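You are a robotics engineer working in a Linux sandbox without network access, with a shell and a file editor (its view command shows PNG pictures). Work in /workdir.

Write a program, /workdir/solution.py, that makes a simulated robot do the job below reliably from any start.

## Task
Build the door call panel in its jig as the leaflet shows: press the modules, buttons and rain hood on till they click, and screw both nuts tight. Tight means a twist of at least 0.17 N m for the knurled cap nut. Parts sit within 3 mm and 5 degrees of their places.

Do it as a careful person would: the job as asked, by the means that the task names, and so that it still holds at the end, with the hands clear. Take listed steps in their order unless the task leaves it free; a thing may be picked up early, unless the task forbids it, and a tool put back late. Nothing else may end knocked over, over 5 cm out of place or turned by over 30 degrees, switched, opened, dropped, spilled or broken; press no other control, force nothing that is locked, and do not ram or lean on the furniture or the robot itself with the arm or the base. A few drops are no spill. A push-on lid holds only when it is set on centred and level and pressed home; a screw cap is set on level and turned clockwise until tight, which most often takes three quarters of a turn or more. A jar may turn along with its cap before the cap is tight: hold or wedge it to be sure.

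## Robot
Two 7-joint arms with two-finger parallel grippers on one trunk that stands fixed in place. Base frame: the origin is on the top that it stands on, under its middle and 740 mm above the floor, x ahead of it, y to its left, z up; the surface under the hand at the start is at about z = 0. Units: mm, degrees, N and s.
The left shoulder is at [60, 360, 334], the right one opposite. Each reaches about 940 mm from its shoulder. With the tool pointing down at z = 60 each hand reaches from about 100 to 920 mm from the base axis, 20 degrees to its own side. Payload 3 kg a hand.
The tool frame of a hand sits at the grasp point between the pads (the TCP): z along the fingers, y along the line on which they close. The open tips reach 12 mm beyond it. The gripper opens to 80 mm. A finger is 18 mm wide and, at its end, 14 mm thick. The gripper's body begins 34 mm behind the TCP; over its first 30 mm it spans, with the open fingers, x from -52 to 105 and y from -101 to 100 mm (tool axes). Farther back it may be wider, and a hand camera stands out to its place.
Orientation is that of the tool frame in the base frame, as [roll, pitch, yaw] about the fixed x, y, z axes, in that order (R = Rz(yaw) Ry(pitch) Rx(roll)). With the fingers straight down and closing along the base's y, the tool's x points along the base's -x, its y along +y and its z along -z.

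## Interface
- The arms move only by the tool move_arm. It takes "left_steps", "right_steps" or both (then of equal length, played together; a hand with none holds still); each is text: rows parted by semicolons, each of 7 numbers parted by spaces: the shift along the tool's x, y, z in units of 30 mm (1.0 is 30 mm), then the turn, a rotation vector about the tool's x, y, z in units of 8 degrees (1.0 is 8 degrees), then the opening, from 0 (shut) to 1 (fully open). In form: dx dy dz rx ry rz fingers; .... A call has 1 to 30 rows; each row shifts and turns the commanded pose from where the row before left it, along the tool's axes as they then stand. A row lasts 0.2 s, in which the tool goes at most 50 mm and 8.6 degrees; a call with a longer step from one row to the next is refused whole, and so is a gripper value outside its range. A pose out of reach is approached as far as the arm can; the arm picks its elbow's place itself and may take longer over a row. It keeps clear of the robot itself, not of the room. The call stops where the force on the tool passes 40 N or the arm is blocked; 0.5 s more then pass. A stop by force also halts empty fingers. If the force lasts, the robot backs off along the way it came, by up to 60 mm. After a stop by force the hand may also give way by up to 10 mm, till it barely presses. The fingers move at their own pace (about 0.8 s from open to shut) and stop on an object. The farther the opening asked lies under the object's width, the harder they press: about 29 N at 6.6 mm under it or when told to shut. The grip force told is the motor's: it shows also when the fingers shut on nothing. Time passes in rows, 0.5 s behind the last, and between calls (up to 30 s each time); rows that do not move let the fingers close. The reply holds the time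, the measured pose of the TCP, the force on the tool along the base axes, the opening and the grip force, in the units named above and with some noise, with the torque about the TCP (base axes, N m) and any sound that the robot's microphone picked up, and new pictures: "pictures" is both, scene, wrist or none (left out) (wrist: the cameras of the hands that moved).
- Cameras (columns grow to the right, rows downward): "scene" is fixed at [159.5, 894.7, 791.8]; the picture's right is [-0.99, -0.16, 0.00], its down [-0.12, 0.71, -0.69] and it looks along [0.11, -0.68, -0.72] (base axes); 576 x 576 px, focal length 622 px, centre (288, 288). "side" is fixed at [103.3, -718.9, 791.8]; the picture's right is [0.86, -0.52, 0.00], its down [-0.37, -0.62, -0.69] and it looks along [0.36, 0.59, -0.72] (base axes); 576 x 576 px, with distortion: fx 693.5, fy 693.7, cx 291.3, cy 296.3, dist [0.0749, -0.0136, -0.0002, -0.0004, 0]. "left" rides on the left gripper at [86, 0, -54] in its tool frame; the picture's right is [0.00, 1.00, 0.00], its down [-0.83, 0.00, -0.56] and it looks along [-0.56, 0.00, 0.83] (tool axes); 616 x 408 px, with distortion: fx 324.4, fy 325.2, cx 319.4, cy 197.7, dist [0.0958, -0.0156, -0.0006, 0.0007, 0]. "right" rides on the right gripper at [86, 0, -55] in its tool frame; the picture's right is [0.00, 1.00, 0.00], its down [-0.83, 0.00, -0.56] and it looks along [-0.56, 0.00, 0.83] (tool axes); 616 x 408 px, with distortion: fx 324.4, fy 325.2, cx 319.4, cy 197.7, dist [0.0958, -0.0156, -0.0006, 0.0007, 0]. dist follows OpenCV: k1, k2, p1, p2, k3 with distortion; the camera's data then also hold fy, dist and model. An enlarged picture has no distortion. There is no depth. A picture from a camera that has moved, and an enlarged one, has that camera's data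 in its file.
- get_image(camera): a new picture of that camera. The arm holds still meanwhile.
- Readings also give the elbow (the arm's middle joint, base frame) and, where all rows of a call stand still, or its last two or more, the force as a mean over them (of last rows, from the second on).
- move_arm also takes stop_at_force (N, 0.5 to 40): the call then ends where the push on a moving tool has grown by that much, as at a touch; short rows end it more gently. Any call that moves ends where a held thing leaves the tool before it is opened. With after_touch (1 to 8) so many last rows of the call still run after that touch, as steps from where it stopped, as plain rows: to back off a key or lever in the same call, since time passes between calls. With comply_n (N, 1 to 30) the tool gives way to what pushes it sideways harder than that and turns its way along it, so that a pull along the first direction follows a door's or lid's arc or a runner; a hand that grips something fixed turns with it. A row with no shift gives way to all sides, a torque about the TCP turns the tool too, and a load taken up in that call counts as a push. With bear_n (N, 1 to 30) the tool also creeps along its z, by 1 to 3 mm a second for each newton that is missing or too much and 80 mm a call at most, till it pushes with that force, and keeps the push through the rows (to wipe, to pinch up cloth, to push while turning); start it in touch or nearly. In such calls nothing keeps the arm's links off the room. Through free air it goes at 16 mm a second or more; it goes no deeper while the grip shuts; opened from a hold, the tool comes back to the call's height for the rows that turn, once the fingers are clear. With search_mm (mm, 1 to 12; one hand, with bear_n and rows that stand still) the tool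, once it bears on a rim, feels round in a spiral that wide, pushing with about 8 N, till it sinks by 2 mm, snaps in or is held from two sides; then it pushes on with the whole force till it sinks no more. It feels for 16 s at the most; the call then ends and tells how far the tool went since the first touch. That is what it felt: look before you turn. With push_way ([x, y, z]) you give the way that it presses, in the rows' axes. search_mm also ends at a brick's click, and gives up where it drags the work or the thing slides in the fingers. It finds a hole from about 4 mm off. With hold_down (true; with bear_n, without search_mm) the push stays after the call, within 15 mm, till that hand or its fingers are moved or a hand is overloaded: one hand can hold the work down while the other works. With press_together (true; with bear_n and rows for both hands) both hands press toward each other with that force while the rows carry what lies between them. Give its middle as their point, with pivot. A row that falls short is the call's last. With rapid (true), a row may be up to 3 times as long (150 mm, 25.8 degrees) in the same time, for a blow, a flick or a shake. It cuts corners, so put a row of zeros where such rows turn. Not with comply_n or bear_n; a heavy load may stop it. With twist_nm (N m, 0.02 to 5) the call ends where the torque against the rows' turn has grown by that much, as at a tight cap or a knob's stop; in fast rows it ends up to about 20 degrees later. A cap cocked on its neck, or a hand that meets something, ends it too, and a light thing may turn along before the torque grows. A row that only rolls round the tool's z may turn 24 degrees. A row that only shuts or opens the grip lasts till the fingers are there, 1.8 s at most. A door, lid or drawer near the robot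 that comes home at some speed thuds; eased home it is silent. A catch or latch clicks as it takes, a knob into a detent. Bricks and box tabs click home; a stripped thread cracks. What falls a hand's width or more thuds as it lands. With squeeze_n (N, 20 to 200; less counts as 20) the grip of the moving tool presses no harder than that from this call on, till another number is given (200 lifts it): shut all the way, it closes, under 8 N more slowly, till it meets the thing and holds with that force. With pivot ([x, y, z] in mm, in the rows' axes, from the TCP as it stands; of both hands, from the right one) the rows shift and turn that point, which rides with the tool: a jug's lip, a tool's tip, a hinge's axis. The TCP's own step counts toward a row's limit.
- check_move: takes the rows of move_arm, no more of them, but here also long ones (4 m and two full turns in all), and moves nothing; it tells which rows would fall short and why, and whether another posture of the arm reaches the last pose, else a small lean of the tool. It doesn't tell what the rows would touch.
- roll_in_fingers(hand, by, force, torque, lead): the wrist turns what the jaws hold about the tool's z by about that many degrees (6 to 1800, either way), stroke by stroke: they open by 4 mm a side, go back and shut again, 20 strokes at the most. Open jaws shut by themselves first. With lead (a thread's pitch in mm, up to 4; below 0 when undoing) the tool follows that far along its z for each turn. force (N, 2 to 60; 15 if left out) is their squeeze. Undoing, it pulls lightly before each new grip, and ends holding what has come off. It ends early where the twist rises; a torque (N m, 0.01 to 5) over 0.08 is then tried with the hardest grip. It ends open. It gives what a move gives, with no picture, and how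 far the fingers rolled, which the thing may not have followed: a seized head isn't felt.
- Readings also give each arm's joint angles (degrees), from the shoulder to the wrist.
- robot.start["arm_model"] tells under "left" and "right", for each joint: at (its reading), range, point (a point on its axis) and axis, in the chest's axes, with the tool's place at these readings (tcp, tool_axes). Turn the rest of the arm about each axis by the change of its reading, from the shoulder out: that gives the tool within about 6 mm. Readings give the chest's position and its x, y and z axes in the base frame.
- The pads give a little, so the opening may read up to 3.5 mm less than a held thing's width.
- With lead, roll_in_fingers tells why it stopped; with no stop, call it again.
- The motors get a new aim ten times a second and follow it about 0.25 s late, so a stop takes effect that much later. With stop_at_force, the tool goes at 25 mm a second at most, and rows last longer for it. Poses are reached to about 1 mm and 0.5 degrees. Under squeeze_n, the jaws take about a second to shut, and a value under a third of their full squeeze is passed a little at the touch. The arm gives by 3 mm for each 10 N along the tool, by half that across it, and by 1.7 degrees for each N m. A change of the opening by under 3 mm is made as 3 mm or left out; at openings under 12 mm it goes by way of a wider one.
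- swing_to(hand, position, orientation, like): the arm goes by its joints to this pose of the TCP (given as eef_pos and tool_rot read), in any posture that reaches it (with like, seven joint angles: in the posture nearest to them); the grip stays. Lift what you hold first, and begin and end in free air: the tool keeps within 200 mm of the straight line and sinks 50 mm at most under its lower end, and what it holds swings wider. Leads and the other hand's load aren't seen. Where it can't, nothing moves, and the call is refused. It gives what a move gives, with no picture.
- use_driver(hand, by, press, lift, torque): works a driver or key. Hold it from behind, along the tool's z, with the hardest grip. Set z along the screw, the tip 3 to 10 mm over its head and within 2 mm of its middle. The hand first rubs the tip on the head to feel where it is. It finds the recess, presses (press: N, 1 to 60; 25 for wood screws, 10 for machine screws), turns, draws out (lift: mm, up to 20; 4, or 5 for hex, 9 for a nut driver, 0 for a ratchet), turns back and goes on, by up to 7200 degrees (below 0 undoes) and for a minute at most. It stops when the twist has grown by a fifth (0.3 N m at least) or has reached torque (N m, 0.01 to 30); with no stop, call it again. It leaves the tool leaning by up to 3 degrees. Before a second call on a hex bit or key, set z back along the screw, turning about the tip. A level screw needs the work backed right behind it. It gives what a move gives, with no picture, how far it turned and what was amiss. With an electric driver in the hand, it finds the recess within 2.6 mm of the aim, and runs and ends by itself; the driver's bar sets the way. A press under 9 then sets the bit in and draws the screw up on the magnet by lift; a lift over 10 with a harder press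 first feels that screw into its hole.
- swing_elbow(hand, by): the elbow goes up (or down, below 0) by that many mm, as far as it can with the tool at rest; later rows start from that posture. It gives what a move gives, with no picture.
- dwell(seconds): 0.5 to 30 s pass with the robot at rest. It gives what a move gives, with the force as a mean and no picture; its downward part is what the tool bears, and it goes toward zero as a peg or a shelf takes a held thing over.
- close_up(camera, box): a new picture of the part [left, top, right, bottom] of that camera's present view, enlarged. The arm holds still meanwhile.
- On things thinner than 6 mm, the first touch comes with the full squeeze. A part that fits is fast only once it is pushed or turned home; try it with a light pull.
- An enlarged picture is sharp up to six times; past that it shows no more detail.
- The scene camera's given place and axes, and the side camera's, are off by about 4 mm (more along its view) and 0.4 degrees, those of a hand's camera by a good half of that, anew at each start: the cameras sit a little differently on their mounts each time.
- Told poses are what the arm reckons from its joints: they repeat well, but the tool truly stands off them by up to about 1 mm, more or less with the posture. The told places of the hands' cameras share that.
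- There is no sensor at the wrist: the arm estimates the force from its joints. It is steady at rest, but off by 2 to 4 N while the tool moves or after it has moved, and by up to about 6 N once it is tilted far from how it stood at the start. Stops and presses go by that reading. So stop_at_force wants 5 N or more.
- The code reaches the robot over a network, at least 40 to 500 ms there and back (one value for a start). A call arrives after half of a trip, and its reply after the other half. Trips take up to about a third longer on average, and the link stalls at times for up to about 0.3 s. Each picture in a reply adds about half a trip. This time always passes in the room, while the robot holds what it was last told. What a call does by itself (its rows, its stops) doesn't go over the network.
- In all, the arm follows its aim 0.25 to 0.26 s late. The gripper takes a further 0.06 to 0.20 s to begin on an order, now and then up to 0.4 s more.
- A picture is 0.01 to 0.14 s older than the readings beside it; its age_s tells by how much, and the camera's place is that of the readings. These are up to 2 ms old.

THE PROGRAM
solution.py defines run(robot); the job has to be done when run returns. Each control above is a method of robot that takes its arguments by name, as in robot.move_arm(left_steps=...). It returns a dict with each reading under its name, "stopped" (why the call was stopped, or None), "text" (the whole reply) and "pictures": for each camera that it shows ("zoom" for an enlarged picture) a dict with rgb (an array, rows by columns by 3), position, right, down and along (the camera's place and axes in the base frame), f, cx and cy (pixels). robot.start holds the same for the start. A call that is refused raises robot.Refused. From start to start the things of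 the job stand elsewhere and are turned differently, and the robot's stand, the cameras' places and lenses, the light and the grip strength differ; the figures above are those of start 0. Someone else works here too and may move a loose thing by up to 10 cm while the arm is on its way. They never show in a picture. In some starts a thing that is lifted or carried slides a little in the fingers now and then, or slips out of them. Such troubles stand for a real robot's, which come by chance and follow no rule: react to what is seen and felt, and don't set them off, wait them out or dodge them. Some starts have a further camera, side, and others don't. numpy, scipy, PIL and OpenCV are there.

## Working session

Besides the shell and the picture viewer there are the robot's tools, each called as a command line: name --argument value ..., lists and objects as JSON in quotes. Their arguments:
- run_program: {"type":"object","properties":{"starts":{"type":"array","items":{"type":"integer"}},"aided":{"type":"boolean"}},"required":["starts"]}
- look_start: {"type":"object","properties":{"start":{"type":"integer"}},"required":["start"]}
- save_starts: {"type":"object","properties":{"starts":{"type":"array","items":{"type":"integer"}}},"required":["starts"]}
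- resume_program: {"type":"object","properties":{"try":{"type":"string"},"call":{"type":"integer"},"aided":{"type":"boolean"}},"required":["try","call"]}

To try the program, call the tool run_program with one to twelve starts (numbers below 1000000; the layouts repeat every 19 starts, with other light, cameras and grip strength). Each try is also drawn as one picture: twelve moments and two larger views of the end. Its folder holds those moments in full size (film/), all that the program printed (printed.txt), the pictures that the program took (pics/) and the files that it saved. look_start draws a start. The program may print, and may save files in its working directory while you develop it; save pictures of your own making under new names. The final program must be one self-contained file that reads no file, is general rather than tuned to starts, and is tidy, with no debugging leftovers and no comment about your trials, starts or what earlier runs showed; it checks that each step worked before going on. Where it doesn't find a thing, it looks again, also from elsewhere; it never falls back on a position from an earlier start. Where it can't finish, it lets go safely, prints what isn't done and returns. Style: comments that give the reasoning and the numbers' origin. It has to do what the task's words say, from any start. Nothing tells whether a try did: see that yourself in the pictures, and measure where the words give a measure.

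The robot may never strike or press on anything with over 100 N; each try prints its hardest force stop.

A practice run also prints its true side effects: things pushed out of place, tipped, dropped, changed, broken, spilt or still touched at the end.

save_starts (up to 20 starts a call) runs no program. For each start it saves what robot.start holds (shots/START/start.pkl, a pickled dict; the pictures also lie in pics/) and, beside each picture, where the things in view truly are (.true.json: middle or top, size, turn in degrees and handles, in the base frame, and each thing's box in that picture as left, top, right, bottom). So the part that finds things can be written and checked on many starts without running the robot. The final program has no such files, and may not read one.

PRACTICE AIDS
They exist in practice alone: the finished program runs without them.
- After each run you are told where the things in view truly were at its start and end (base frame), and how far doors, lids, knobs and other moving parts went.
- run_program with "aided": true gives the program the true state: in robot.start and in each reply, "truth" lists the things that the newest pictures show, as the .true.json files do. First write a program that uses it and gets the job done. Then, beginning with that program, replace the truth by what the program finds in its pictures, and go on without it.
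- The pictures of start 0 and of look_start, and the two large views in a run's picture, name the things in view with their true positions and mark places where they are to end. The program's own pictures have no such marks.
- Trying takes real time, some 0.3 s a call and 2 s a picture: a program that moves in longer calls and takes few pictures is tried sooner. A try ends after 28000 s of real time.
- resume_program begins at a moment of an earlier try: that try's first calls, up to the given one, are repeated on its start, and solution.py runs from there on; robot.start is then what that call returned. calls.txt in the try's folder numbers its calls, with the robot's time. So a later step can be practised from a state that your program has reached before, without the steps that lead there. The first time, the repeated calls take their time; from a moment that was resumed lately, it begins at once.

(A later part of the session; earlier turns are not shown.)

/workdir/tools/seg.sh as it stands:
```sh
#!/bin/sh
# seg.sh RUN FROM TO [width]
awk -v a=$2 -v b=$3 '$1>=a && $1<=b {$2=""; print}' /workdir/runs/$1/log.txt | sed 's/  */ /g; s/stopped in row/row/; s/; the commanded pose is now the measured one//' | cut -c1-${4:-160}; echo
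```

resume_program --try "049_start4083" --call 749 --aided true

```text
start 4083: the program crashed; ended at 1705 s after 227 calls; force stops 1, the hardest at 40 N; side effects: none; picture: runs/052_start4083/film.png
truly, at the start (base frame, mm): panel backplate middle [326.0, 310.0, 21.0], turned -90.0 degrees; long bus board middle [196.0, 511.0, 9.0], turned -169.0 degrees; panel fascia middle [431.0, 350.0, 10.0], turned -77.0 degrees; camera module middle [264.0, 47.0, 13.0], turned 149.0 degrees; speaker module middle [328.0, -198.0, 13.0], turned 44.0 degrees; red flat button middle [455.0, -148.0, 9.0], turned 12.0 degrees; yellow flat button middle [176.0, 83.0, 9.0], turned -4.0 degrees; green flat button middle [343.0, -75.0, 9.0], turned 0.0 degrees; blue flat button middle [173.0, -21.0, 9.0], turned 126.0 degrees; reader module middle [399.0, 73.0, 13.0], turned -115.0 degrees; knurled cap nut middle [193.0, 206.0, 7.0], turned 49.0 degrees; knurled cap nut middle [97.0, -11.0, 7.0], turned -42.0 degrees; rain hood middle [411.0, -49.0, 17.0], turned -100.0 degrees; leaflet middle [637.0, 133.0, 133.0], turned -87.0 degrees; sealed screw tub middle [696.0, -250.0, 32.0], turned -86.0 degrees; wire reel middle [686.0, -360.0, 24.0], turned -83.0 degrees
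truly, at the end (base frame, mm): panel backplate middle [256.0, 249.0, 31.0], turned -90.0 degrees; panel fascia middle [255.0, 249.0, 36.0], turned -90.0 degrees; camera module middle [255.0, 347.0, 35.0], turned -90.0 degrees; speaker module middle [255.0, 309.0, 35.0], turned -91.0 degrees; red flat button middle [255.0, 257.0, 35.0], turned 90.0 degrees; yellow flat button middle [255.0, 235.0, 35.0], turned -90.0 degrees; green flat button middle [255.0, 213.0, 35.0], turned -90.0 degrees; blue flat button middle [255.0, 191.0, 35.0], turned -90.0 degrees; reader module middle [255.0, 156.0, 35.0], turned 90.0 degrees; knurled cap nut middle [256.0, 378.0, 58.0], turned -127.0 degrees; knurled cap nut middle [97.0, -11.0, 7.0], turned -42.0 degrees; rain hood middle [411.0, -49.0, 17.0], turned -100.0 degrees; leaflet middle [637.0, 133.0, 133.0], turned -87.0 degrees
Traceback (most recent call last):
  File "solution.py", line 2416, in run
    job.lower(arm, target); job.height_over(arm, target); probe('lowered')
    ~~~~~~~~~^^^^^^^^^^^^^
  File "solution.py", line 2281, in new
    r = old(*a, **k); after(r, *a, **k); return r
  File "solution.py", line 2040, in lower
    arm.move(shift(z=max(arm.aim[2, 3] - tool[2, 3], 40)) @ tool)
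    ~~~~~~~~^^^^^^^^^^^^^^^^^^^^^^^^^^^^^^^^^^^^^^^^^^^^^^^^^^^^^
  File "solution.py", line 1225, in move
    self.note(self.robot.move_arm(**steps, **options))
    ~~~~~~~~~^^^^^^^^^^^^^^^^^^^^^^^^^^^^^^^^^^^^^^^^^
  File "solution.py", line 2331, in note
    _note(self, reply)
    ~~~~~^^^^^^^^^^^^^
  File "solution.py", line 1182, in note
    raise Trouble(f'the {thing.kind} slipped out of the fingers')
<run_path>.Trouble: the nut slipped out of the fingers
```

```bash
cd /workdir && grep -v "fit view_load" runs/052_start4083/log.txt | awk '{$2=""; print}' | sed 's/  */ /g; s/; the commanded pose is now the measured one//; s/\.0\([],]\)/\1/g' | cut -c1-215
```

```text
4 TRIAL 0 0 0 0
9 lower 6.43
11 HIGH nut mean [-0.48 0.41 6.40] max 6.5
13 PROBE lowered 257.0 380.5 70.7 -179.8 -2.2 60.6 aim z 70.7 [0.3, -1.3, 1.8] [([257, 349, 35], 0), ([257, 382, 59], 1)]
14 stroke 88 z 70.7 aim 70.7 nut 46.0 F [0.3, -1.3, 1.8] o 22.9
17 PROBE stroke 257.6 381.0 70.8 -179.5 -2.0 -27.6 aim z 68.3 [0.5, -2.2, 2.8] [([257, 349, 35], 0), ([259, 380, 59], 1)]
20 PROBE pull 257.5 379.7 73.1 -179.5 -2.1 -27.4 aim z 73.8 [0.4, -1.1, 0] [([256, 348, 35], 0), ([258, 379, 62], 1)]
22 run r z 71.6 F [-0.6, 1.7, 0.3] M [0.14, 0.2, -0.47] o 21.8 41.1 right hand out of reach, approached as far as the arm can: row 14 (row 14: the arm would meet the robot's body; short by 0.0 mm an
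25 PROBE lifted 257.4 380.0 86.4 -179.4 -2.1 75.0 aim z 86.6 [0.7, -0.8, -0.6] [([257, 347, 35], 0), ([256, 378, 73], 1)]
26 TRIAL 1 0 0 1
31 lower 7.14
33 HIGH nut mean [0.92 -0.32 7.03] max 7.1
35 PROBE lowered 259.7 382.4 72.5 179.7 -2.1 60.2 aim z 72.5 [0.6, -1.4, 2.7] [([257, 347, 35], 0), ([258, 381, 59], 1)]
36 run r z 71.6 F [0.6, -0.6, 1.5] M [0.21, -0.04, 0.01] o 21.8 41.4 STOP the right tool went since the first touch: [-2.5, -2.2, -1] stopped in row 4 (right hand): it sank and bears again, or is held from two sides
38 HIGH nut mean [-1.81 -2.56 6.25] max 6.5
40 PROBE searched 257.2 380.4 71.6 179.7 -2.3 58.7 aim z 71.6 [0.5, -1, 0.6] [([256, 347, 35], 0), ([256, 378, 58], 0)]
41 stroke 72 z 71.6 aim 71.6 nut 46.0 F [0.5, -1, 0.6] o 21.8
44 PROBE stroke 258.2 379.2 71.1 179.8 -2.3 -13.4 aim z 69.2 [0.5, -7.5, 4.1] [([256, 349, 35], 0), ([256, 380, 58], 0)]
47 PROBE pull 258.2 378.8 72.8 180.0 -2.2 -13.2 aim z 74.1 [0.7, -5.1, -2.4] [([256, 349, 36], 0), ([256, 379, 60], 0)]
49 run r z 71.4 F [0.4, -1.7, 0.8] M [0.2, 0.2, -0.06] o 21.8 40.9 right hand out of reach, approached as far as the arm can: row 12 (row 12: the arm would meet the robot's body; short by 0.0 mm an
52 PROBE lifted 258.0 381.2 86.5 180.0 -2.4 75.4 aim z 86.4 [1.8, -0.1, -1] [([257, 348, 35], 0), ([257, 379, 73], 0)]
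53 TRIAL 2 2 0 0
58 lower 6.45
60 HIGH nut mean [0.12 0.57 6.44] max 6.5
62 PROBE lowered 261.4 383.9 72.4 179.4 -3.7 60.1 aim z 72.4 [-0.3, -1.7, 1] [([257, 348, 35], 0), ([260, 382, 59], 1)]
63 stroke 80 z 72.4 aim 72.4 nut 46.0 F [-0.3, -1.7, 1] o 21.8
66 PROBE stroke 263.5 379.2 72.4 179.8 -3.6 -19.6 aim z 70.0 [0.8, -1.8, 4.2] [([257, 348, 35], 0), ([261, 380, 59], 1)]
69 PROBE pull 263.6 378.5 75.4 179.7 -3.6 -19.5 aim z 75.4 [0.3, -2.1, -0.3] [([257, 348, 35], 0), ([261, 379, 63], 1)]
71 run r z 72.7 F [0.8, -1, -0.5] M [0.32, 0.21, 0.03] o 21.8 40.4 right hand out of reach, approached as far as the arm can: row 13 (row 13: the arm would meet the robot's body; short by 0.0 mm an
74 PROBE lifted 260.0 384.3 88.1 179.8 -4.0 78.4 aim z 87.7 [0.1, -0.7, 0.2] [([257, 348, 35], 0), ([259, 382, 75], 1)]
75 TRIAL 3 2 0 1
80 lower 6.30
82 HIGH nut mean [0.71 0.19 6.38] max 6.4
84 PROBE lowered 261.7 383.4 72.3 179.6 -4.3 60.4 aim z 72.3 [-0.1, -0.5, 1.3] [([257, 348, 35], 0), ([260, 382, 59], 1)]
85 run r z 71.7 F [1.5, -1.5, 1.3] M [0.21, 0.1, 0.18] o 21.8 40.8 STOP the right tool went since the first touch: [-4.7, -2.8, -0.8] stopped in row 4 (right hand): it sank and bears again, or is held from two sides
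87 HIGH nut mean [-4.00 -2.61 5.81] max 6.2
89 PROBE searched 257.0 380.6 71.7 179.7 -4.5 60.4 aim z 71.7 [0.9, -2, 0.8] [([255, 347, 35], 0), ([256, 379, 58], 0)]
90 stroke 48 z 71.7 aim 71.7 nut 46.0 F [0.9, -2, 0.8] o 21.8
93 PROBE stroke 258.4 380.0 71.5 179.6 -4.2 12.4 aim z 69.4 [-2.3, -12.7, 6.7] [([256, 348, 35], 0), ([256, 380, 58], 0)]
96 PROBE pull 258.6 379.7 73.0 179.9 -4.3 12.5 aim z 74.5 [-1.7, -4.9, -4.6] [([256, 348, 36], 0), ([256, 379, 60], 0)]
98 run r z 71.7 F [-0.5, 1.3, -0.9] M [0.17, 0.09, 0.04] o 21.8 40.9 right hand out of reach, approached as far as the arm can: row 9 (row 9: the arm would meet the robot's body; short by 0.0 mm and
101 PROBE lifted 258.8 379.6 86.6 179.7 -4.4 73.9 aim z 86.7 [1.4, -1.4, -1.2] [([256, 347, 35], 0), ([258, 377, 74], 0)]
102 TRIAL 4 2 90 0
107 lower 6.44
109 HIGH nut mean [1.12 -0.63 6.46] max 6.7
111 PROBE lowered 260.1 384.6 72.5 179.2 -5.2 60.2 aim z 72.5 [0.9, -0.5, 1.6] [([256, 347, 35], 0), ([259, 383, 59], 1)]
112 stroke 48 z 72.5 aim 72.5 nut 46.0 F [0.9, -0.5, 1.6] o 21.8
115 PROBE stroke 261.7 381.6 72.4 179.8 -5.1 11.9 aim z 70.2 [1.4, -0.8, 4.5] [([256, 347, 35], 0), ([259, 381, 59], 1)]
118 PROBE pull 262.0 380.8 75.4 179.8 -5.1 12.1 aim z 75.4 [0.4, -2.2, 0.3] [([256, 347, 35], 0), ([260, 380, 62], 1)]
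120 run r z 73.1 F [1.2, -2, 0.7] M [0.35, 0.33, -0.07] o 21.8 41.6 right hand out of reach, approached as far as the arm can: row 9 (row 9: the arm would meet the robot's body; short by 0.0 mm and
123 PROBE lifted 260.1 385.0 87.8 179.9 -5.4 78.3 aim z 88.1 [1.9, -1.7, -1.5] [([256, 347, 35], 0), ([259, 383, 75], 1)]
124 TRIAL 5 2 90 1
129 lower 6.35
131 HIGH nut mean [0.49 0.99 6.48] max 6.6
133 PROBE lowered 259.5 386.1 72.6 179.6 -5.8 60.8 aim z 72.6 [1.6, -1.8, 1.8] [([256, 347, 35], 0), ([258, 384, 59], 1)]
134 run r z 72.5 F [0.6, 2.3, 7.9] M [-0.03, 0.28, -0.12] o 21.8 40.9 the right tool went since the first touch: [3.1, -0.9, -0.1]
136 HIGH nut mean [3.53 0.47 6.49] max 6.7
138 PROBE searched 262.6 385.2 72.5 179.9 -6.3 59.6 aim z 72.5 [0.6, 1, 8.2] [([256, 347, 35], 0), ([261, 384, 59], 1)]
139 stroke 56 z 72.5 aim 72.5 nut 46.0 F [0.6, 1, 8.2] o 21.8
142 PROBE stroke 264.2 379.2 72.4 179.8 -6.5 4.6 aim z 70.2 [0, 0.4, 11.2] [([256, 347, 35], 0), ([262, 379, 59], 0)]
145 PROBE pull 264.5 378.5 72.3 179.5 -6.3 5.5 aim z 75.4 [0.4, 2, 3.4] [([256, 347, 35], 0), ([262, 378, 59], 0)]
147 run r z 72.3 F [-0.4, -3.9, 8.8] M [0.23, 0.28, 0.04] o 21.8 41.1 right hand out of reach, approached as far as the arm can: row 11 (row 11: the arm would meet the robot's body; short by 1.0 mm an
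150 PROBE lifted 261.7 386.7 82.3 179.8 -5.9 84.4 aim z 87.3 [0.1, -2.5, -1.9] [([256, 347, 35], 0), ([261, 385, 69], 1)]
151 TRIAL 6 2 180 0
156 lower 6.36
158 HIGH nut mean [0.93 -0.56 6.52] max 6.6
160 PROBE lowered 257.8 382.2 72.6 179.5 -7.8 60.1 aim z 72.6 [1.4, -2.7, 0.2] [([256, 347, 35], 0), ([257, 381, 59], 1)]
161 stroke 8 z 72.6 aim 72.6 nut 46.0 F [1.4, -2.7, 0.2] o 21.8
162 run r z 71.8 F [0.5, 0.7, -0.9] M [0.2, 0.13, -0.08] o 21.8 40.8 STOP stopped in row 1 (right hand): the force on the tool passed its limit at 40 N (the readings are from after the stop); the commande
164 PROBE stroke 258.2 381.4 71.8 179.7 -7.7 51.9 aim z 71.8 [0, -0.2, -2.1] [([255, 347, 35], 0), ([256, 378, 59], 0)]
167 PROBE pull 258.2 381.2 75.2 179.6 -7.7 51.9 aim z 74.8 [0.9, -1.1, -2.8] [([255, 347, 35], 0), ([256, 378, 62], 0)]
169 run r z 73.7 F [1.3, -2.5, -0.2] M [0.26, 0.21, 0.1] o 21.8 40.9 right hand out of reach, approached as far as the arm can: row 3 (row 3: the arm would meet the robot's body; short by 0.0 mm and
172 PROBE lifted 258.1 382.1 88.8 179.5 -7.9 69.5 aim z 88.7 [1.8, -1.7, -0.8] [([256, 347, 35], 0), ([256, 378, 75], 0)]
173 TRIAL 7 2 180 1
178 lower 6.92
180 HIGH nut mean [-0.14 0.58 6.81] max 6.9
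182 PROBE lowered 257.6 385.0 72.5 179.6 -6.9 60.4 aim z 72.5 [0.1, -1.5, 1.8] [([256, 347, 35], 0), ([256, 381, 59], 1)]
183 run r z 72.5 F [0.5, -2.7, -0.1] M [0.25, 0.22, 0.02] o 21.8 40.5 STOP the right tool went since the first touch: [2.4, -1.6, -0.1] stopped in row 4 (right hand): it sank and bears again, or is held from two sid
185 HIGH nut mean [2.26 -1.56 7.09] max 7.2
187 PROBE searched 260.5 383.6 72.5 -179.7 -7.2 61.0 aim z 72.5 [-0.2, -2.4, -0.5] [([257, 348, 35], 1), ([257, 379, 59], 1)]
188 stroke 24 z 72.5 aim 72.5 nut 46.0 F [-0.2, -2.4, -0.5] o 21.8
191 PROBE stroke 261.7 381.8 72.0 180.0 -7.2 37.2 aim z 70.3 [-2.6, -1.3, 3] [([256, 348, 35], 0), ([257, 378, 58], 0)]
194 PROBE pull 261.6 381.8 74.3 -179.8 -7.4 37.1 aim z 75.0 [-0.3, -1.8, -5.7] [([256, 348, 37], 0), ([257, 378, 60], 0)]
196 run r z 72.1 F [-2.7, -6.2, 1.6] M [0.39, -0.09, -0.04] o 21.8 40.7 right hand out of reach, approached as far as the arm can: row 6 (row 6: the arm would meet the robot's body; short by 1.0 mm and
199 PROBE lifted 259.5 385.5 87.6 180.0 -7.1 75.9 aim z 87.1 [-0.1, -0.9, -1.5] [([256, 349, 35], 0), ([258, 380, 74], 0)]
200 TRIAL 8 2 270 0
205 lower 6.24
207 HIGH nut mean [0.06 0.18 6.51] max 6.6
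209 PROBE lowered 261.2 384.7 72.6 179.9 -7.8 59.8 aim z 72.6 [0.4, -1.6, 0.3] [([257, 349, 35], 1), ([257, 379, 59], 1)]
210 stroke 8 z 72.6 aim 72.6 nut 46.0 F [0.4, -1.6, 0.3] o 21.8
213 PROBE stroke 262.1 383.8 72.5 -180.0 -7.8 51.9 aim z 70.4 [-0.4, -3.1, 4.2] [([257, 348, 35], 1), ([257, 379, 59], 1)]
216 PROBE pull 262.0 383.4 74.4 -179.8 -7.9 51.9 aim z 75.5 [-0.5, -1.5, -3.8] [([257, 348, 37], 1), ([258, 378, 61], 1)]
218 run r z 74.2 F [-0.2, 4.6, -2.2] M [0.35, -0.08, -0.28] o 22.2 41.6 right hand out of reach, approached as far as the arm can: row 4 (row 4: the arm would meet the robot's body; short by 1.0 mm and
221 PROBE lifted 260.1 384.7 86.8 -179.5 -8.0 74.7 aim z 89.2 [1.1, -1.6, -4.2] [([257, 346, 48], 3), ([257, 376, 73], 3)]
222 TRIAL 9 2 270 1
225 lower r z 105.3 F [0.6, -0.6, 0.7] M [0.02, 0.17, 0.08] o 0.0 31.6 STOP stopped in row 1 (right hand): the held thing left the tool
225 TROUBLE the nut slipped out of the fingers
```

```bash
cd /workdir && tools/seg.sh 049_start4068 645 672 200; tools/seg.sh 048_start4040 700 726 200;  tools/seg.sh 048_start4060 968 997 230; tools/seg.sh 048_start4043 1140 1164 230; grep -h "insert [lr]" runs/04[689]_*/log.txt | sed 's/.*\]//' | sed 's/row [0-9]*//; s/(left hand)//; s/(right hand)//' | sort | uniq -c | sort -rn
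```

```text
647 fit reach nut sup 0.67 by [1.77 2.21 -0.12 -0.01 0.00 1.60] 163.3 -16.3 -0.1 -0.0 0.0 -19.9
651 grip r z 15.9 F [2.2, 0.0, 0.1] M [-0.1, 0.02, -0.02] o 23.0 32.7
657 fit view_load nut sup 0.67 by [-1.79 -0.09 0.46 -0.02 -1.17 -0.00]
660 lower 3.51
662 fit view_load nut sup 0.37 by [-1.54 0.11 -1.95 0.15 -5.44 0.02]
662 fit view_load nut sup 0.65 by [0.68 0.03 0.83 -0.23 -0.74 -0.01]
662 fit view_load nut sup 0.47 by [1.25 0.10 3.72 -0.02 4.70 -0.00]
662 fit view_load nut sup 0.63 by [-2.97 0.00 0.59 0.10 -13.57 0.01]
662 fit view_load nut sup 0.66 by [-0.05 0.04 -5.72 -0.22 -1.25 -0.00]
662 fit view_load nut sup 0.48 by [0.25 0.08 -2.63 -0.10 4.36 -0.02]
662 fit view_load nut sup 0.61 by [-3.40 0.06 -6.14 -0.15 -13.94 0.00]
662 fit view_load nut sup 0.64 by [-6.59 -0.02 0.40 -0.06 -0.19 0.00]
662 fit view_load nut sup 0.65 by [-3.06 0.05 1.66 -0.32 12.77 0.00]
662 HIGH nut mean [0.37 4.18 4.14] max 4.4
663 stroke 152 z 66.4 aim 66.4 nut 50.1 F [4.0, -1.2, 1.4] o 22.7
670 stroke 168 z 65.6 aim 65.7 nut 49.7 F [3.8, 1.2, -0.2] o 23.0

700 fit reach nut sup 0.77 by [-1.06 1.12 0.13 -0.00 0.00 -0.45] 465.8 -4.0 0.1 0.0 -0.0 163.0
704 grip r z 17.9 F [-0.9, -0.6, 0.1] M [0.02, -0.04, 0.23] o 22.6 26.5
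711 fit view_load nut sup 0.75 by [-1.65 0.06 0.98 -0.01 -0.65 0.00]
714 lower 5.92
716 fit view_load nut sup 0.54 by [-0.74 0.40 -0.16 -0.02 0.51 0.00]
716 fit view_load nut sup 0.76 by [2.09 -0.03 2.85 -0.15 -0.69 0.02]
716 fit view_load nut sup 0.74 by [6.30 0.01 3.74 -0.13 12.81 0.02]
716 fit view_load nut sup 0.74 by [-2.00 -0.05 3.01 -0.08 -14.19 -0.02]
716 fit view_load nut sup 0.76 by [1.66 -0.00 -3.84 -0.21 -0.88 0.03]
716 fit view_load nut sup 0.70 by [5.71 0.02 -2.85 -0.12 12.61 0.00]
716 fit view_load nut sup 0.45 by [-4.64 0.15 0.11 -0.15 -6.51 0.06]
716 fit view_load nut sup 0.74 by [-5.09 -0.05 2.28 -0.07 -0.33 -0.02]
716 fit view_load nut sup 0.75 by [-0.91 -0.03 3.20 0.03 13.19 -0.02]
716 fit view_load nut sup 0.61 by [-7.85 -0.06 1.61 0.18 -13.27 -0.03]
716 fit view_load nut sup 0.75 by [-5.55 -0.03 -4.39 -0.11 -0.51 0.01]
716 HIGH nut mean [-2.57 -1.85 5.08] max 5.3
717 stroke 112 z 69.9 aim 70.4 nut 51.2 F [-1.1, -2.9, -1.8] o 22.2
724 stroke 144 z 68.8 aim 68.7 nut 50.9 F [-0.9, -1.4, -2.0] o 22.2

979 fit view_load nut sup 0.78 by [-0.21 -0.03 0.99 0.18 -0.39 -0.11]
982 lower 9.41
984 fit view_load nut sup 0.40 by [1.16 0.02 1.20 -0.05 -0.36 0.03]
984 fit view_load nut sup 0.48 by [-4.93 0.01 -0.43 -0.10 2.57 0.06]
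984 fit view_load nut sup 0.57 by [0.32 0.02 -0.92 0.11 12.59 -0.05]
984 fit view_load nut sup 0.77 by [1.30 0.04 -0.31 -0.15 -6.32 0.08]
984 fit view_load nut sup 0.72 by [4.90 0.04 -0.95 -0.12 7.32 0.06]
984 fit view_load nut sup 0.51 by [0.48 -0.00 2.47 0.14 -6.79 -0.10]
984 fit view_load nut sup 0.70 by [-4.73 0.18 5.25 -0.28 -5.56 0.12]
984 fit view_load nut sup 0.75 by [-1.33 0.15 4.75 -0.20 7.87 0.09]
984 fit view_load nut sup 0.74 by [-5.45 0.14 -1.21 -0.22 -5.83 0.09]
984 fit view_load nut sup 0.78 by [-2.07 0.07 -1.68 -0.15 7.61 0.06]
984 HIGH nut mean [-2.67 -1.48 6.67] max 8.0
985 insert r z 70.9 F [3.3, 0.4, 0.0] M [0.07, 0.2, -0.07] o 22.0 39.2 STOP the right tool went since the first touch: [-0.4, -0.7, -0.9] row 4 (right hand): it sank and bears again, or is held from two sides
987 fit view_load nut sup 0.79 by [0.53 0.04 -0.39 -0.12 4.99 0.07]
987 HIGH nut mean [-3.08 -1.86 5.84] max 6.1
988 stroke 88 z 70.9 aim 70.9 nut 50.7 F [2.3, 0.5, 0.2] o 22.0
995 stroke 88 z 67.8 aim 67.7 nut 50.5 F [-0.5, 0.5, 0.8] o 22.8

1146 fit view_load nut sup 0.66 by [-1.67 0.01 0.59 -0.09 -0.97 -0.01]
1149 lower 7.37
1151 fit view_load nut sup 0.66 by [-0.10 -0.05 0.10 -0.01 0.02 -0.00]
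1151 HIGH nut mean [0.44 -0.25 7.27] max 7.3
1152 insert r z 67.2 F [-1.7, 1.8, 2.3] M [0.03, -0.08, -0.36] o 22.4 33.0 STOP the right tool went since the first touch: [-0.8, -0.2, -1.5] row 4 (right hand): it sank and bears again, or is held from two sides
1154 fit view_load nut sup 0.65 by [-1.46 -0.01 -1.13 0.03 -0.13 -0.00]
1154 HIGH nut mean [-0.27 1.41 6.79] max 7.0
1155 stroke 144 z 67.2 aim 67.2 nut 51.8 F [-1.8, 1.9, 2.1] o 22.4
1162 stroke 168 z 67.0 aim 67.4 nut 51.4 F [-1.4, 1.8, 1.8] o 22.8

    103  stopped in  : it sank and bears again, or is held from two sides; the commanded pose is now the measured one
     62 
     25  heard: snap stopped in  : it sank and bears again, or is held from two sides; the commanded pose is now the measured one
      1  stopped in  : the force on the tool passed its limit at 40 N (the readings are from after the stop); the commande
```

```bash
cd /workdir && cat src/65_grasp.py
```

```text
# ---------------------------------------------------------------------------------------------
# Choosing the arm, the grasp, and a spot for a change of grip. Costs add up; 1 is a mild drawback.
# ---------------------------------------------------------------------------------------------

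MOST_LEAN = 45      # beyond it the gripper's body meets the table

Grasps = collections.namedtuple('Grasps', 'poses widths costs ways')
# The part is let go at the target and comes to rest at the result, which is None for its seat.
Move = collections.namedtuple('Move', 'cost arm grasp width target result')
NO_MOVE = Move(np.inf, *[None] * 5)


@functools.lru_cache(maxsize=None)
def grasps(shape):
    """Every way to pinch a shape, as poses of the tool in its frame; `ways` numbers their turns."""
    # A pad is 18 mm square and ends at the fingertip.
    pad = np.array([(x, 0, z) for x in np.linspace(-8, 8, 9) for z in np.linspace(-5, 11, 9)])
    rows, flips = [], (np.eye(4), turn(z=180))
    turns = shape.symmetries[:(len(shape.symmetries) + 1) // 2]     # the flips give the other half
    for way, (S, (axis, box, offsets, cost), lean) in enumerate(
            itertools.product(turns, shape.pinches, range(0, 360, 15))):
        onto_axis = turn(x=90 * (axis == 'z'), z=90 * (axis == 'x'))
        frame = S @ shift(*box.mean(0)) @ onto_axis
        half = np.abs((box[1] - box[0]) @ onto_axis[:3, :3]) / 2
        R = turn(y=lean) @ DOWN
        back = -R[:3, 2]
        for offset in offsets:
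            # The fingers come along a ray through this point, and reach so deep past the surface.
            point = offset * np.eye(3)[np.abs(R[:3, 0]).argmax()]
            surface = ((half - np.sign(back) * point) / (np.abs(back) + 1e-9)).min()
            for depth in range(4, 20, 2):
                T = shift(*(point + back * (surface + TIP - depth))) @ R
                share = (np.abs(apply(T, pad)) <= half).all(1).mean()     # of the pad, that bears
                if share > 0.15:
                    total = cost + 4 * (1 - share) ** 2 + 2 * abs(offset) / shape.size[:2].max()
                    rows += [(frame @ T @ F, 2 * half[1], total, 2 * way + i)
                             for i, F in enumerate(flips)]
    return Grasps(*map(np.array, zip(*rows)))


def hood_press(yaw, lean, gap):
    """The best (cost, pose) with the tips 8 mm over the hood's side walls, to push straight down.

    The hood clicks only under a push through its middle, and its walls slope down to the front.
    So a hand that turns or leans is shifted and rolled till its tips meet them at once and at
    opposite points.
    """
    x = np.arange(-27.5, 28)
    walls = np.array([np.c_[x, 0 * x + y, np.minimum(33, 34.5 - 0.6 * x)] for y in (-26, 26)])
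    shifts = np.mgrid[-10:11:2, -10:11:2, 0:1].reshape(3, -1).T
    found = []
    for roll in range(-15, 16):
        T = turn(z=yaw) @ turn(x=roll) @ turn(y=lean) @ DOWN @ shift(z=-TIP)
        # The heights of the hand at which each point of a wall lies in the planes of a tip's faces.
        points = apply(inverse(T), walls - shifts[:, None, None])
        heights = (points[..., None] - hand_boxes(gap)[:2, None]) / (T[2, :3, None] + 1e-9)
        enter, leave = heights.max(-1).min(-1), heights.min(-1).max(-1)
        enter[enter < leave] = -99
        first = enter.max(2)
        touching = enter > first[..., None] - 0.3
        middle = (touching @ x / touching.sum(2)).mean(1)
        # A wall should meet its 14 mm thick finger in the middle, or the finger slips off.
        across = np.abs((points[..., 1] * touching).sum(2) / touching.sum(2))
        costs = np.ptp(first, axis=1) + np.abs(middle) / 2.5 + 9 * (first.min(1) < 0)
        costs += (np.abs(across - gap / 2 - 7).max(1) / 6) ** 2
        i = costs.argmin()
        found.append((costs[i], shift(*shifts[i, :2], first[i].max() + 8) @ T))
    return min(found, key=lambda entry: entry[0])


@functools.lru_cache(maxsize=None)
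def hood_presses():
    """As grasps, for a hood on its seat: an arm's base may leave no room for a square approach."""
    rows = []
    for yaw, lean in itertools.product(range(-48, 49, 12), range(-30, 31, 15)):
        gap = 52 / math.cos(math.radians(yaw)) - 14     # between the walls' middles, less a finger
        cost, T = hood_press(yaw, lean, gap)
        cost += (abs(yaw) + abs(lean)) / 15
        for flip in (0, 180):
            rows.append((T @ turn(z=flip), gap - JAW_ROOM, cost, len(rows)))
    return Grasps(*map(np.array, zip(*rows)))


def holds(thing):
    return hood_presses() if thing.kind == 'hood' and thing.seated else grasps(thing.shape)


def lean_costs(tools, most):
    """The fingers should point about straight down."""
    lean = np.degrees(np.arccos(-tools[:, 2, 2].clip(-1, 1)))
    return np.where(lean > most + 3, np.inf, (lean / most) ** 2)


def screwed(stud, angle):
    """A clockwise turn about a stud's axis."""
    return stud @ turn(z=-angle) @ inverse(stud)


class Planner:
    def __init__(self, room, arms):
        self.room, self.arms = room, arms
        self.failures = []      # (arm, tool pose) where something went wrong
        self.at = None          # the same for where the work is going on
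        self.obstacles, self.rated, self.effort = None, {}, 0       # kept while one plan is made

    def room_costs(self, thing, pose, wanted, picking):
        """What the wanted grasps cost on a thing at a pose, if the hand has under 5 mm of room."""
        G = holds(thing)
        costs = self.rated.setdefault((pose.tobytes(), picking), np.full(len(wanted), np.nan))
        wanted = wanted & np.isnan(costs)
        obstacles = self.obstacles
        if picking:
            obstacles = np.vstack([obstacles, spheres(apply(pose, thing.shape.bulk), 0)])
        for width in np.unique(G.widths[wanted]):
            index = np.flatnonzero(wanted & (G.widths == width))
            boxes = hand_boxes(width + JAW_ROOM) if picking else hand_boxes(width, JAW_ROOM)
            # The gripper's body is known less well than its fingers.
            gaps = np.minimum(*[self.room.box_gaps(part, pose @ G.poses[index], obstacles, 0, 5)
                                for part in (boxes[:6], boxes[6:] + (-3, 3))])
            costs[index] = np.where(gaps < 0.8, np.inf, (5 - gaps) ** 2 / 6)
        return np.nan_to_num(costs, nan=np.inf, posinf=np.inf)

    def reach_costs(self, arm, tools, stud=None):
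        """posture_costs, worked out once only for each pose."""
        known = self.rated.setdefault((arm, stud is None), {})
        keys = [T.tobytes() for T in tools.round(2) + 0.0]
        fresh = {key: T for key, T in zip(keys, tools) if key not in known}
        if fresh:
            known.update(zip(fresh, self.posture_costs(arm, np.array([*fresh.values()]), stud)))
        return np.array([known[key] for key in keys])

    def posture_costs(self, arm, tools, stud):
        """What the postures cost. A nut needs a good first turn on its stud before it is let go."""
        q, costs = arm.postures(tools, HOVER)
        free = np.isfinite(costs)
        for angle in () if stud is None else (30, 60, 90, 120):
            further, cost = arm.postures(screwed(stud, angle) @ tools)
            free &= np.isfinite(cost) & (np.abs(further - q).max(1) < angle + 40)
            costs += np.where(free, cost / 6, 180 / angle)
        failed = np.zeros(len(tools))
        for other, T in filter(None, self.failures):
            off = inverse(T) @ tools
            alike = np.trace(off, axis1=1, axis2=2) > 3.9       # turned by under 18 degrees
            near = np.linalg.norm(off[:, :3, 3], axis=1) < 30
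            failed += (other is arm) * near * np.where(alike, 1, 0.3)
        return costs + failed ** 2

    def moves(self, thing, pose, ends, most_lean, stud=None):
        """The ways for one arm to take a thing from a pose to some (target, result), best first."""
        G, targets = holds(thing), np.array([target for target, _ in ends])
        leans = np.array([lean_costs(T @ G.poses, most_lean) for T in targets])
        picks = G.costs + lean_costs(pose @ G.poses, MOST_LEAN)
        picks[np.isinf(leans).all(0)] = np.inf
        picks += self.room_costs(thing, pose, np.isfinite(picks), True)
        rows = []
        for t, T in enumerate(targets):
            costs = picks + leans[t]
            costs += self.room_costs(thing, T, np.isfinite(costs), False)
            for way in np.unique(G.ways[np.isfinite(costs)]):
                g = np.where(G.ways == way, costs, np.inf).argmin()
                rows.append((costs[g], g, t))
        if not rows:
            return []
        costs, g, t = map(np.array, zip(*rows))
        found, (unique, spread) = [], np.unique(g, return_inverse=True)
        for arm in self.arms:
            totals = costs + self.reach_costs(arm, pose @ G.poses[unique])[spread]
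            index = np.flatnonzero(np.isfinite(totals))
            if not len(index):
                continue
            totals[index] += self.reach_costs(arm, targets[t[index]] @ G.poses[g[index]], stud)
            found += [Move(totals[i], arm, G.poses[g[i]], G.widths[g[i]], *ends[t[i]])
                      for i in np.flatnonzero(np.isfinite(totals))]
        return sorted(found, key=lambda move: move.cost)

    def to_seat(self, thing, pose, seat):
        """The best move right onto the seat; it has to push there, so the hand leans less."""
        targets = [pose] if thing.seated else [seat @ S for S in thing.shape.symmetries]
        stud = seat if thing.kind == 'nut' else None
        moves = self.moves(thing, pose, [(T, None) for T in targets], 30, stud)
        return moves[0] if moves else NO_MOVE

    def spots(self, pose, seat):
        """Free spots on the mat, apart from each other, the handiest first."""
        cells = GROUND[::4, ::4].reshape(-1, 3)
        cells = cells[self.room.on_mat(cells, 120)]
        obstacles = np.vstack([self.obstacles, self.arms[0].body()])
        obstacles = obstacles[obstacles[:, 2] < 200]
        free = cKDTree(obstacles[obstacles[:, 3] == 0, :2]).query(cells[:, :2])[0]
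        for x, y, _, radius in obstacles[obstacles[:, 3] > 0]:
            free = np.minimum(free, np.hypot(*(cells[:, :2] - (x, y)).T) - radius)

        def stretch(arm, points):
            """With the tool down an arm reaches from 300 to 790 mm round its base."""
            way = np.linalg.norm((points - arm.chain.shoulder)[..., :2], axis=-1)
            return np.square(np.maximum(np.abs(way - 540) - 100, 0) / 100)

        costs = np.maximum(90 - free, 0) / 20 + np.linalg.norm(cells - pose[:3, 3], axis=1) / 300
        costs += np.maximum(200 - cells[:, 0], 0) / 100     # between the bases, room is short
        for end in (pose[:3, 3], seat[:3, 3]):
            costs += np.min([stretch(arm, cells) + stretch(arm, end) for arm in self.arms], axis=0)
        costs[free < 40] = np.inf
        while np.isfinite(costs).any():
            spot = cells[costs.argmin()]
            yield spot
            costs[np.linalg.norm(cells - spot, axis=1) < 70] = np.inf

    def to_table(self, thing, pose, spot, rest):
        """The best moves that lay a thing down at a spot, one for each way that it may face.

        A small part that has to be turned over may be set down 15 degrees short, on one edge; it
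        tips back only from 35 degrees on, so it falls into place as the fingers open.
        """
        shape, ends = thing.shape, []
        level = np.array([on_table(*spot[:2], yaw) @ rest for yaw in range(0, 360, 30)])
        gaps = self.room.box_gaps(shape.bounds, level, self.obstacles, -99, 15)
        tilts = [np.eye(4)]
        if abs(pose[2, :3] @ rest[2, :3]) < 0.5 and not shape.is_long:
            tilts.append(turn(*(15 * np.cross(pose[2, :3], rest[2, :3]))))
        for result, tilt in itertools.product(level[gaps >= 15], tilts):
            edge = shape.corners[apply(result @ tilt, shape.corners)[:, 2].argmin()]
            edge = edge + (shape.middle - edge) * np.abs(rotvec(tilt)) / 15
            ends.append((result @ shift(*edge) @ tilt @ shift(*-edge), result))
        best = {}
        for move in self.moves(thing, pose, ends, MOST_LEAN) if ends else []:
            best.setdefault(move.result.tobytes(), move)
        return list(best.values())

    def plan(self, thing, seat, straight=True):
        self.obstacles, self.rated, self.effort = self.room.obstacles([thing]), {}, 0
        return self.best_move(thing, thing.pose, seat, 0 if thing.seated else 3, 20, straight)

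    def best_move(self, thing, pose, seat, stops, spots, straight=True):
        """The next move that brings a part nearer to its seat, at the cost of all that remain.

        On its way the part may be laid down so many times, for each at one of so many spots: to
        get it out of a tight place, to pass it to the other arm, or to turn it a quarter over.
        """
        best = self.to_seat(thing, pose, seat) if straight else NO_MOVE
        for rest in thing.shape.rests:
            onward = round(1 - rest[2, 2])      # the quarter turns that are left to do from there
            if onward >= stops or rest[2, 2] < pose[2, 2] - 0.8:
                continue
            for spot in itertools.islice(self.spots(pose, seat), spots):
                # A move costs about 3 and a stop 2. The longer the search, the less it asks for.
                if best.cost < 5 * (onward + 1) + 0.7 * self.effort or self.effort > 100:
                    break
                self.effort += 1
                for move in self.to_table(thing, pose, spot, rest)[:2]:
                    cost = move.cost + 2 + self.best_move(thing, move.result, seat, onward, 5).cost
                    best = move._replace(cost=cost) if cost < best.cost else best
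        return best
```

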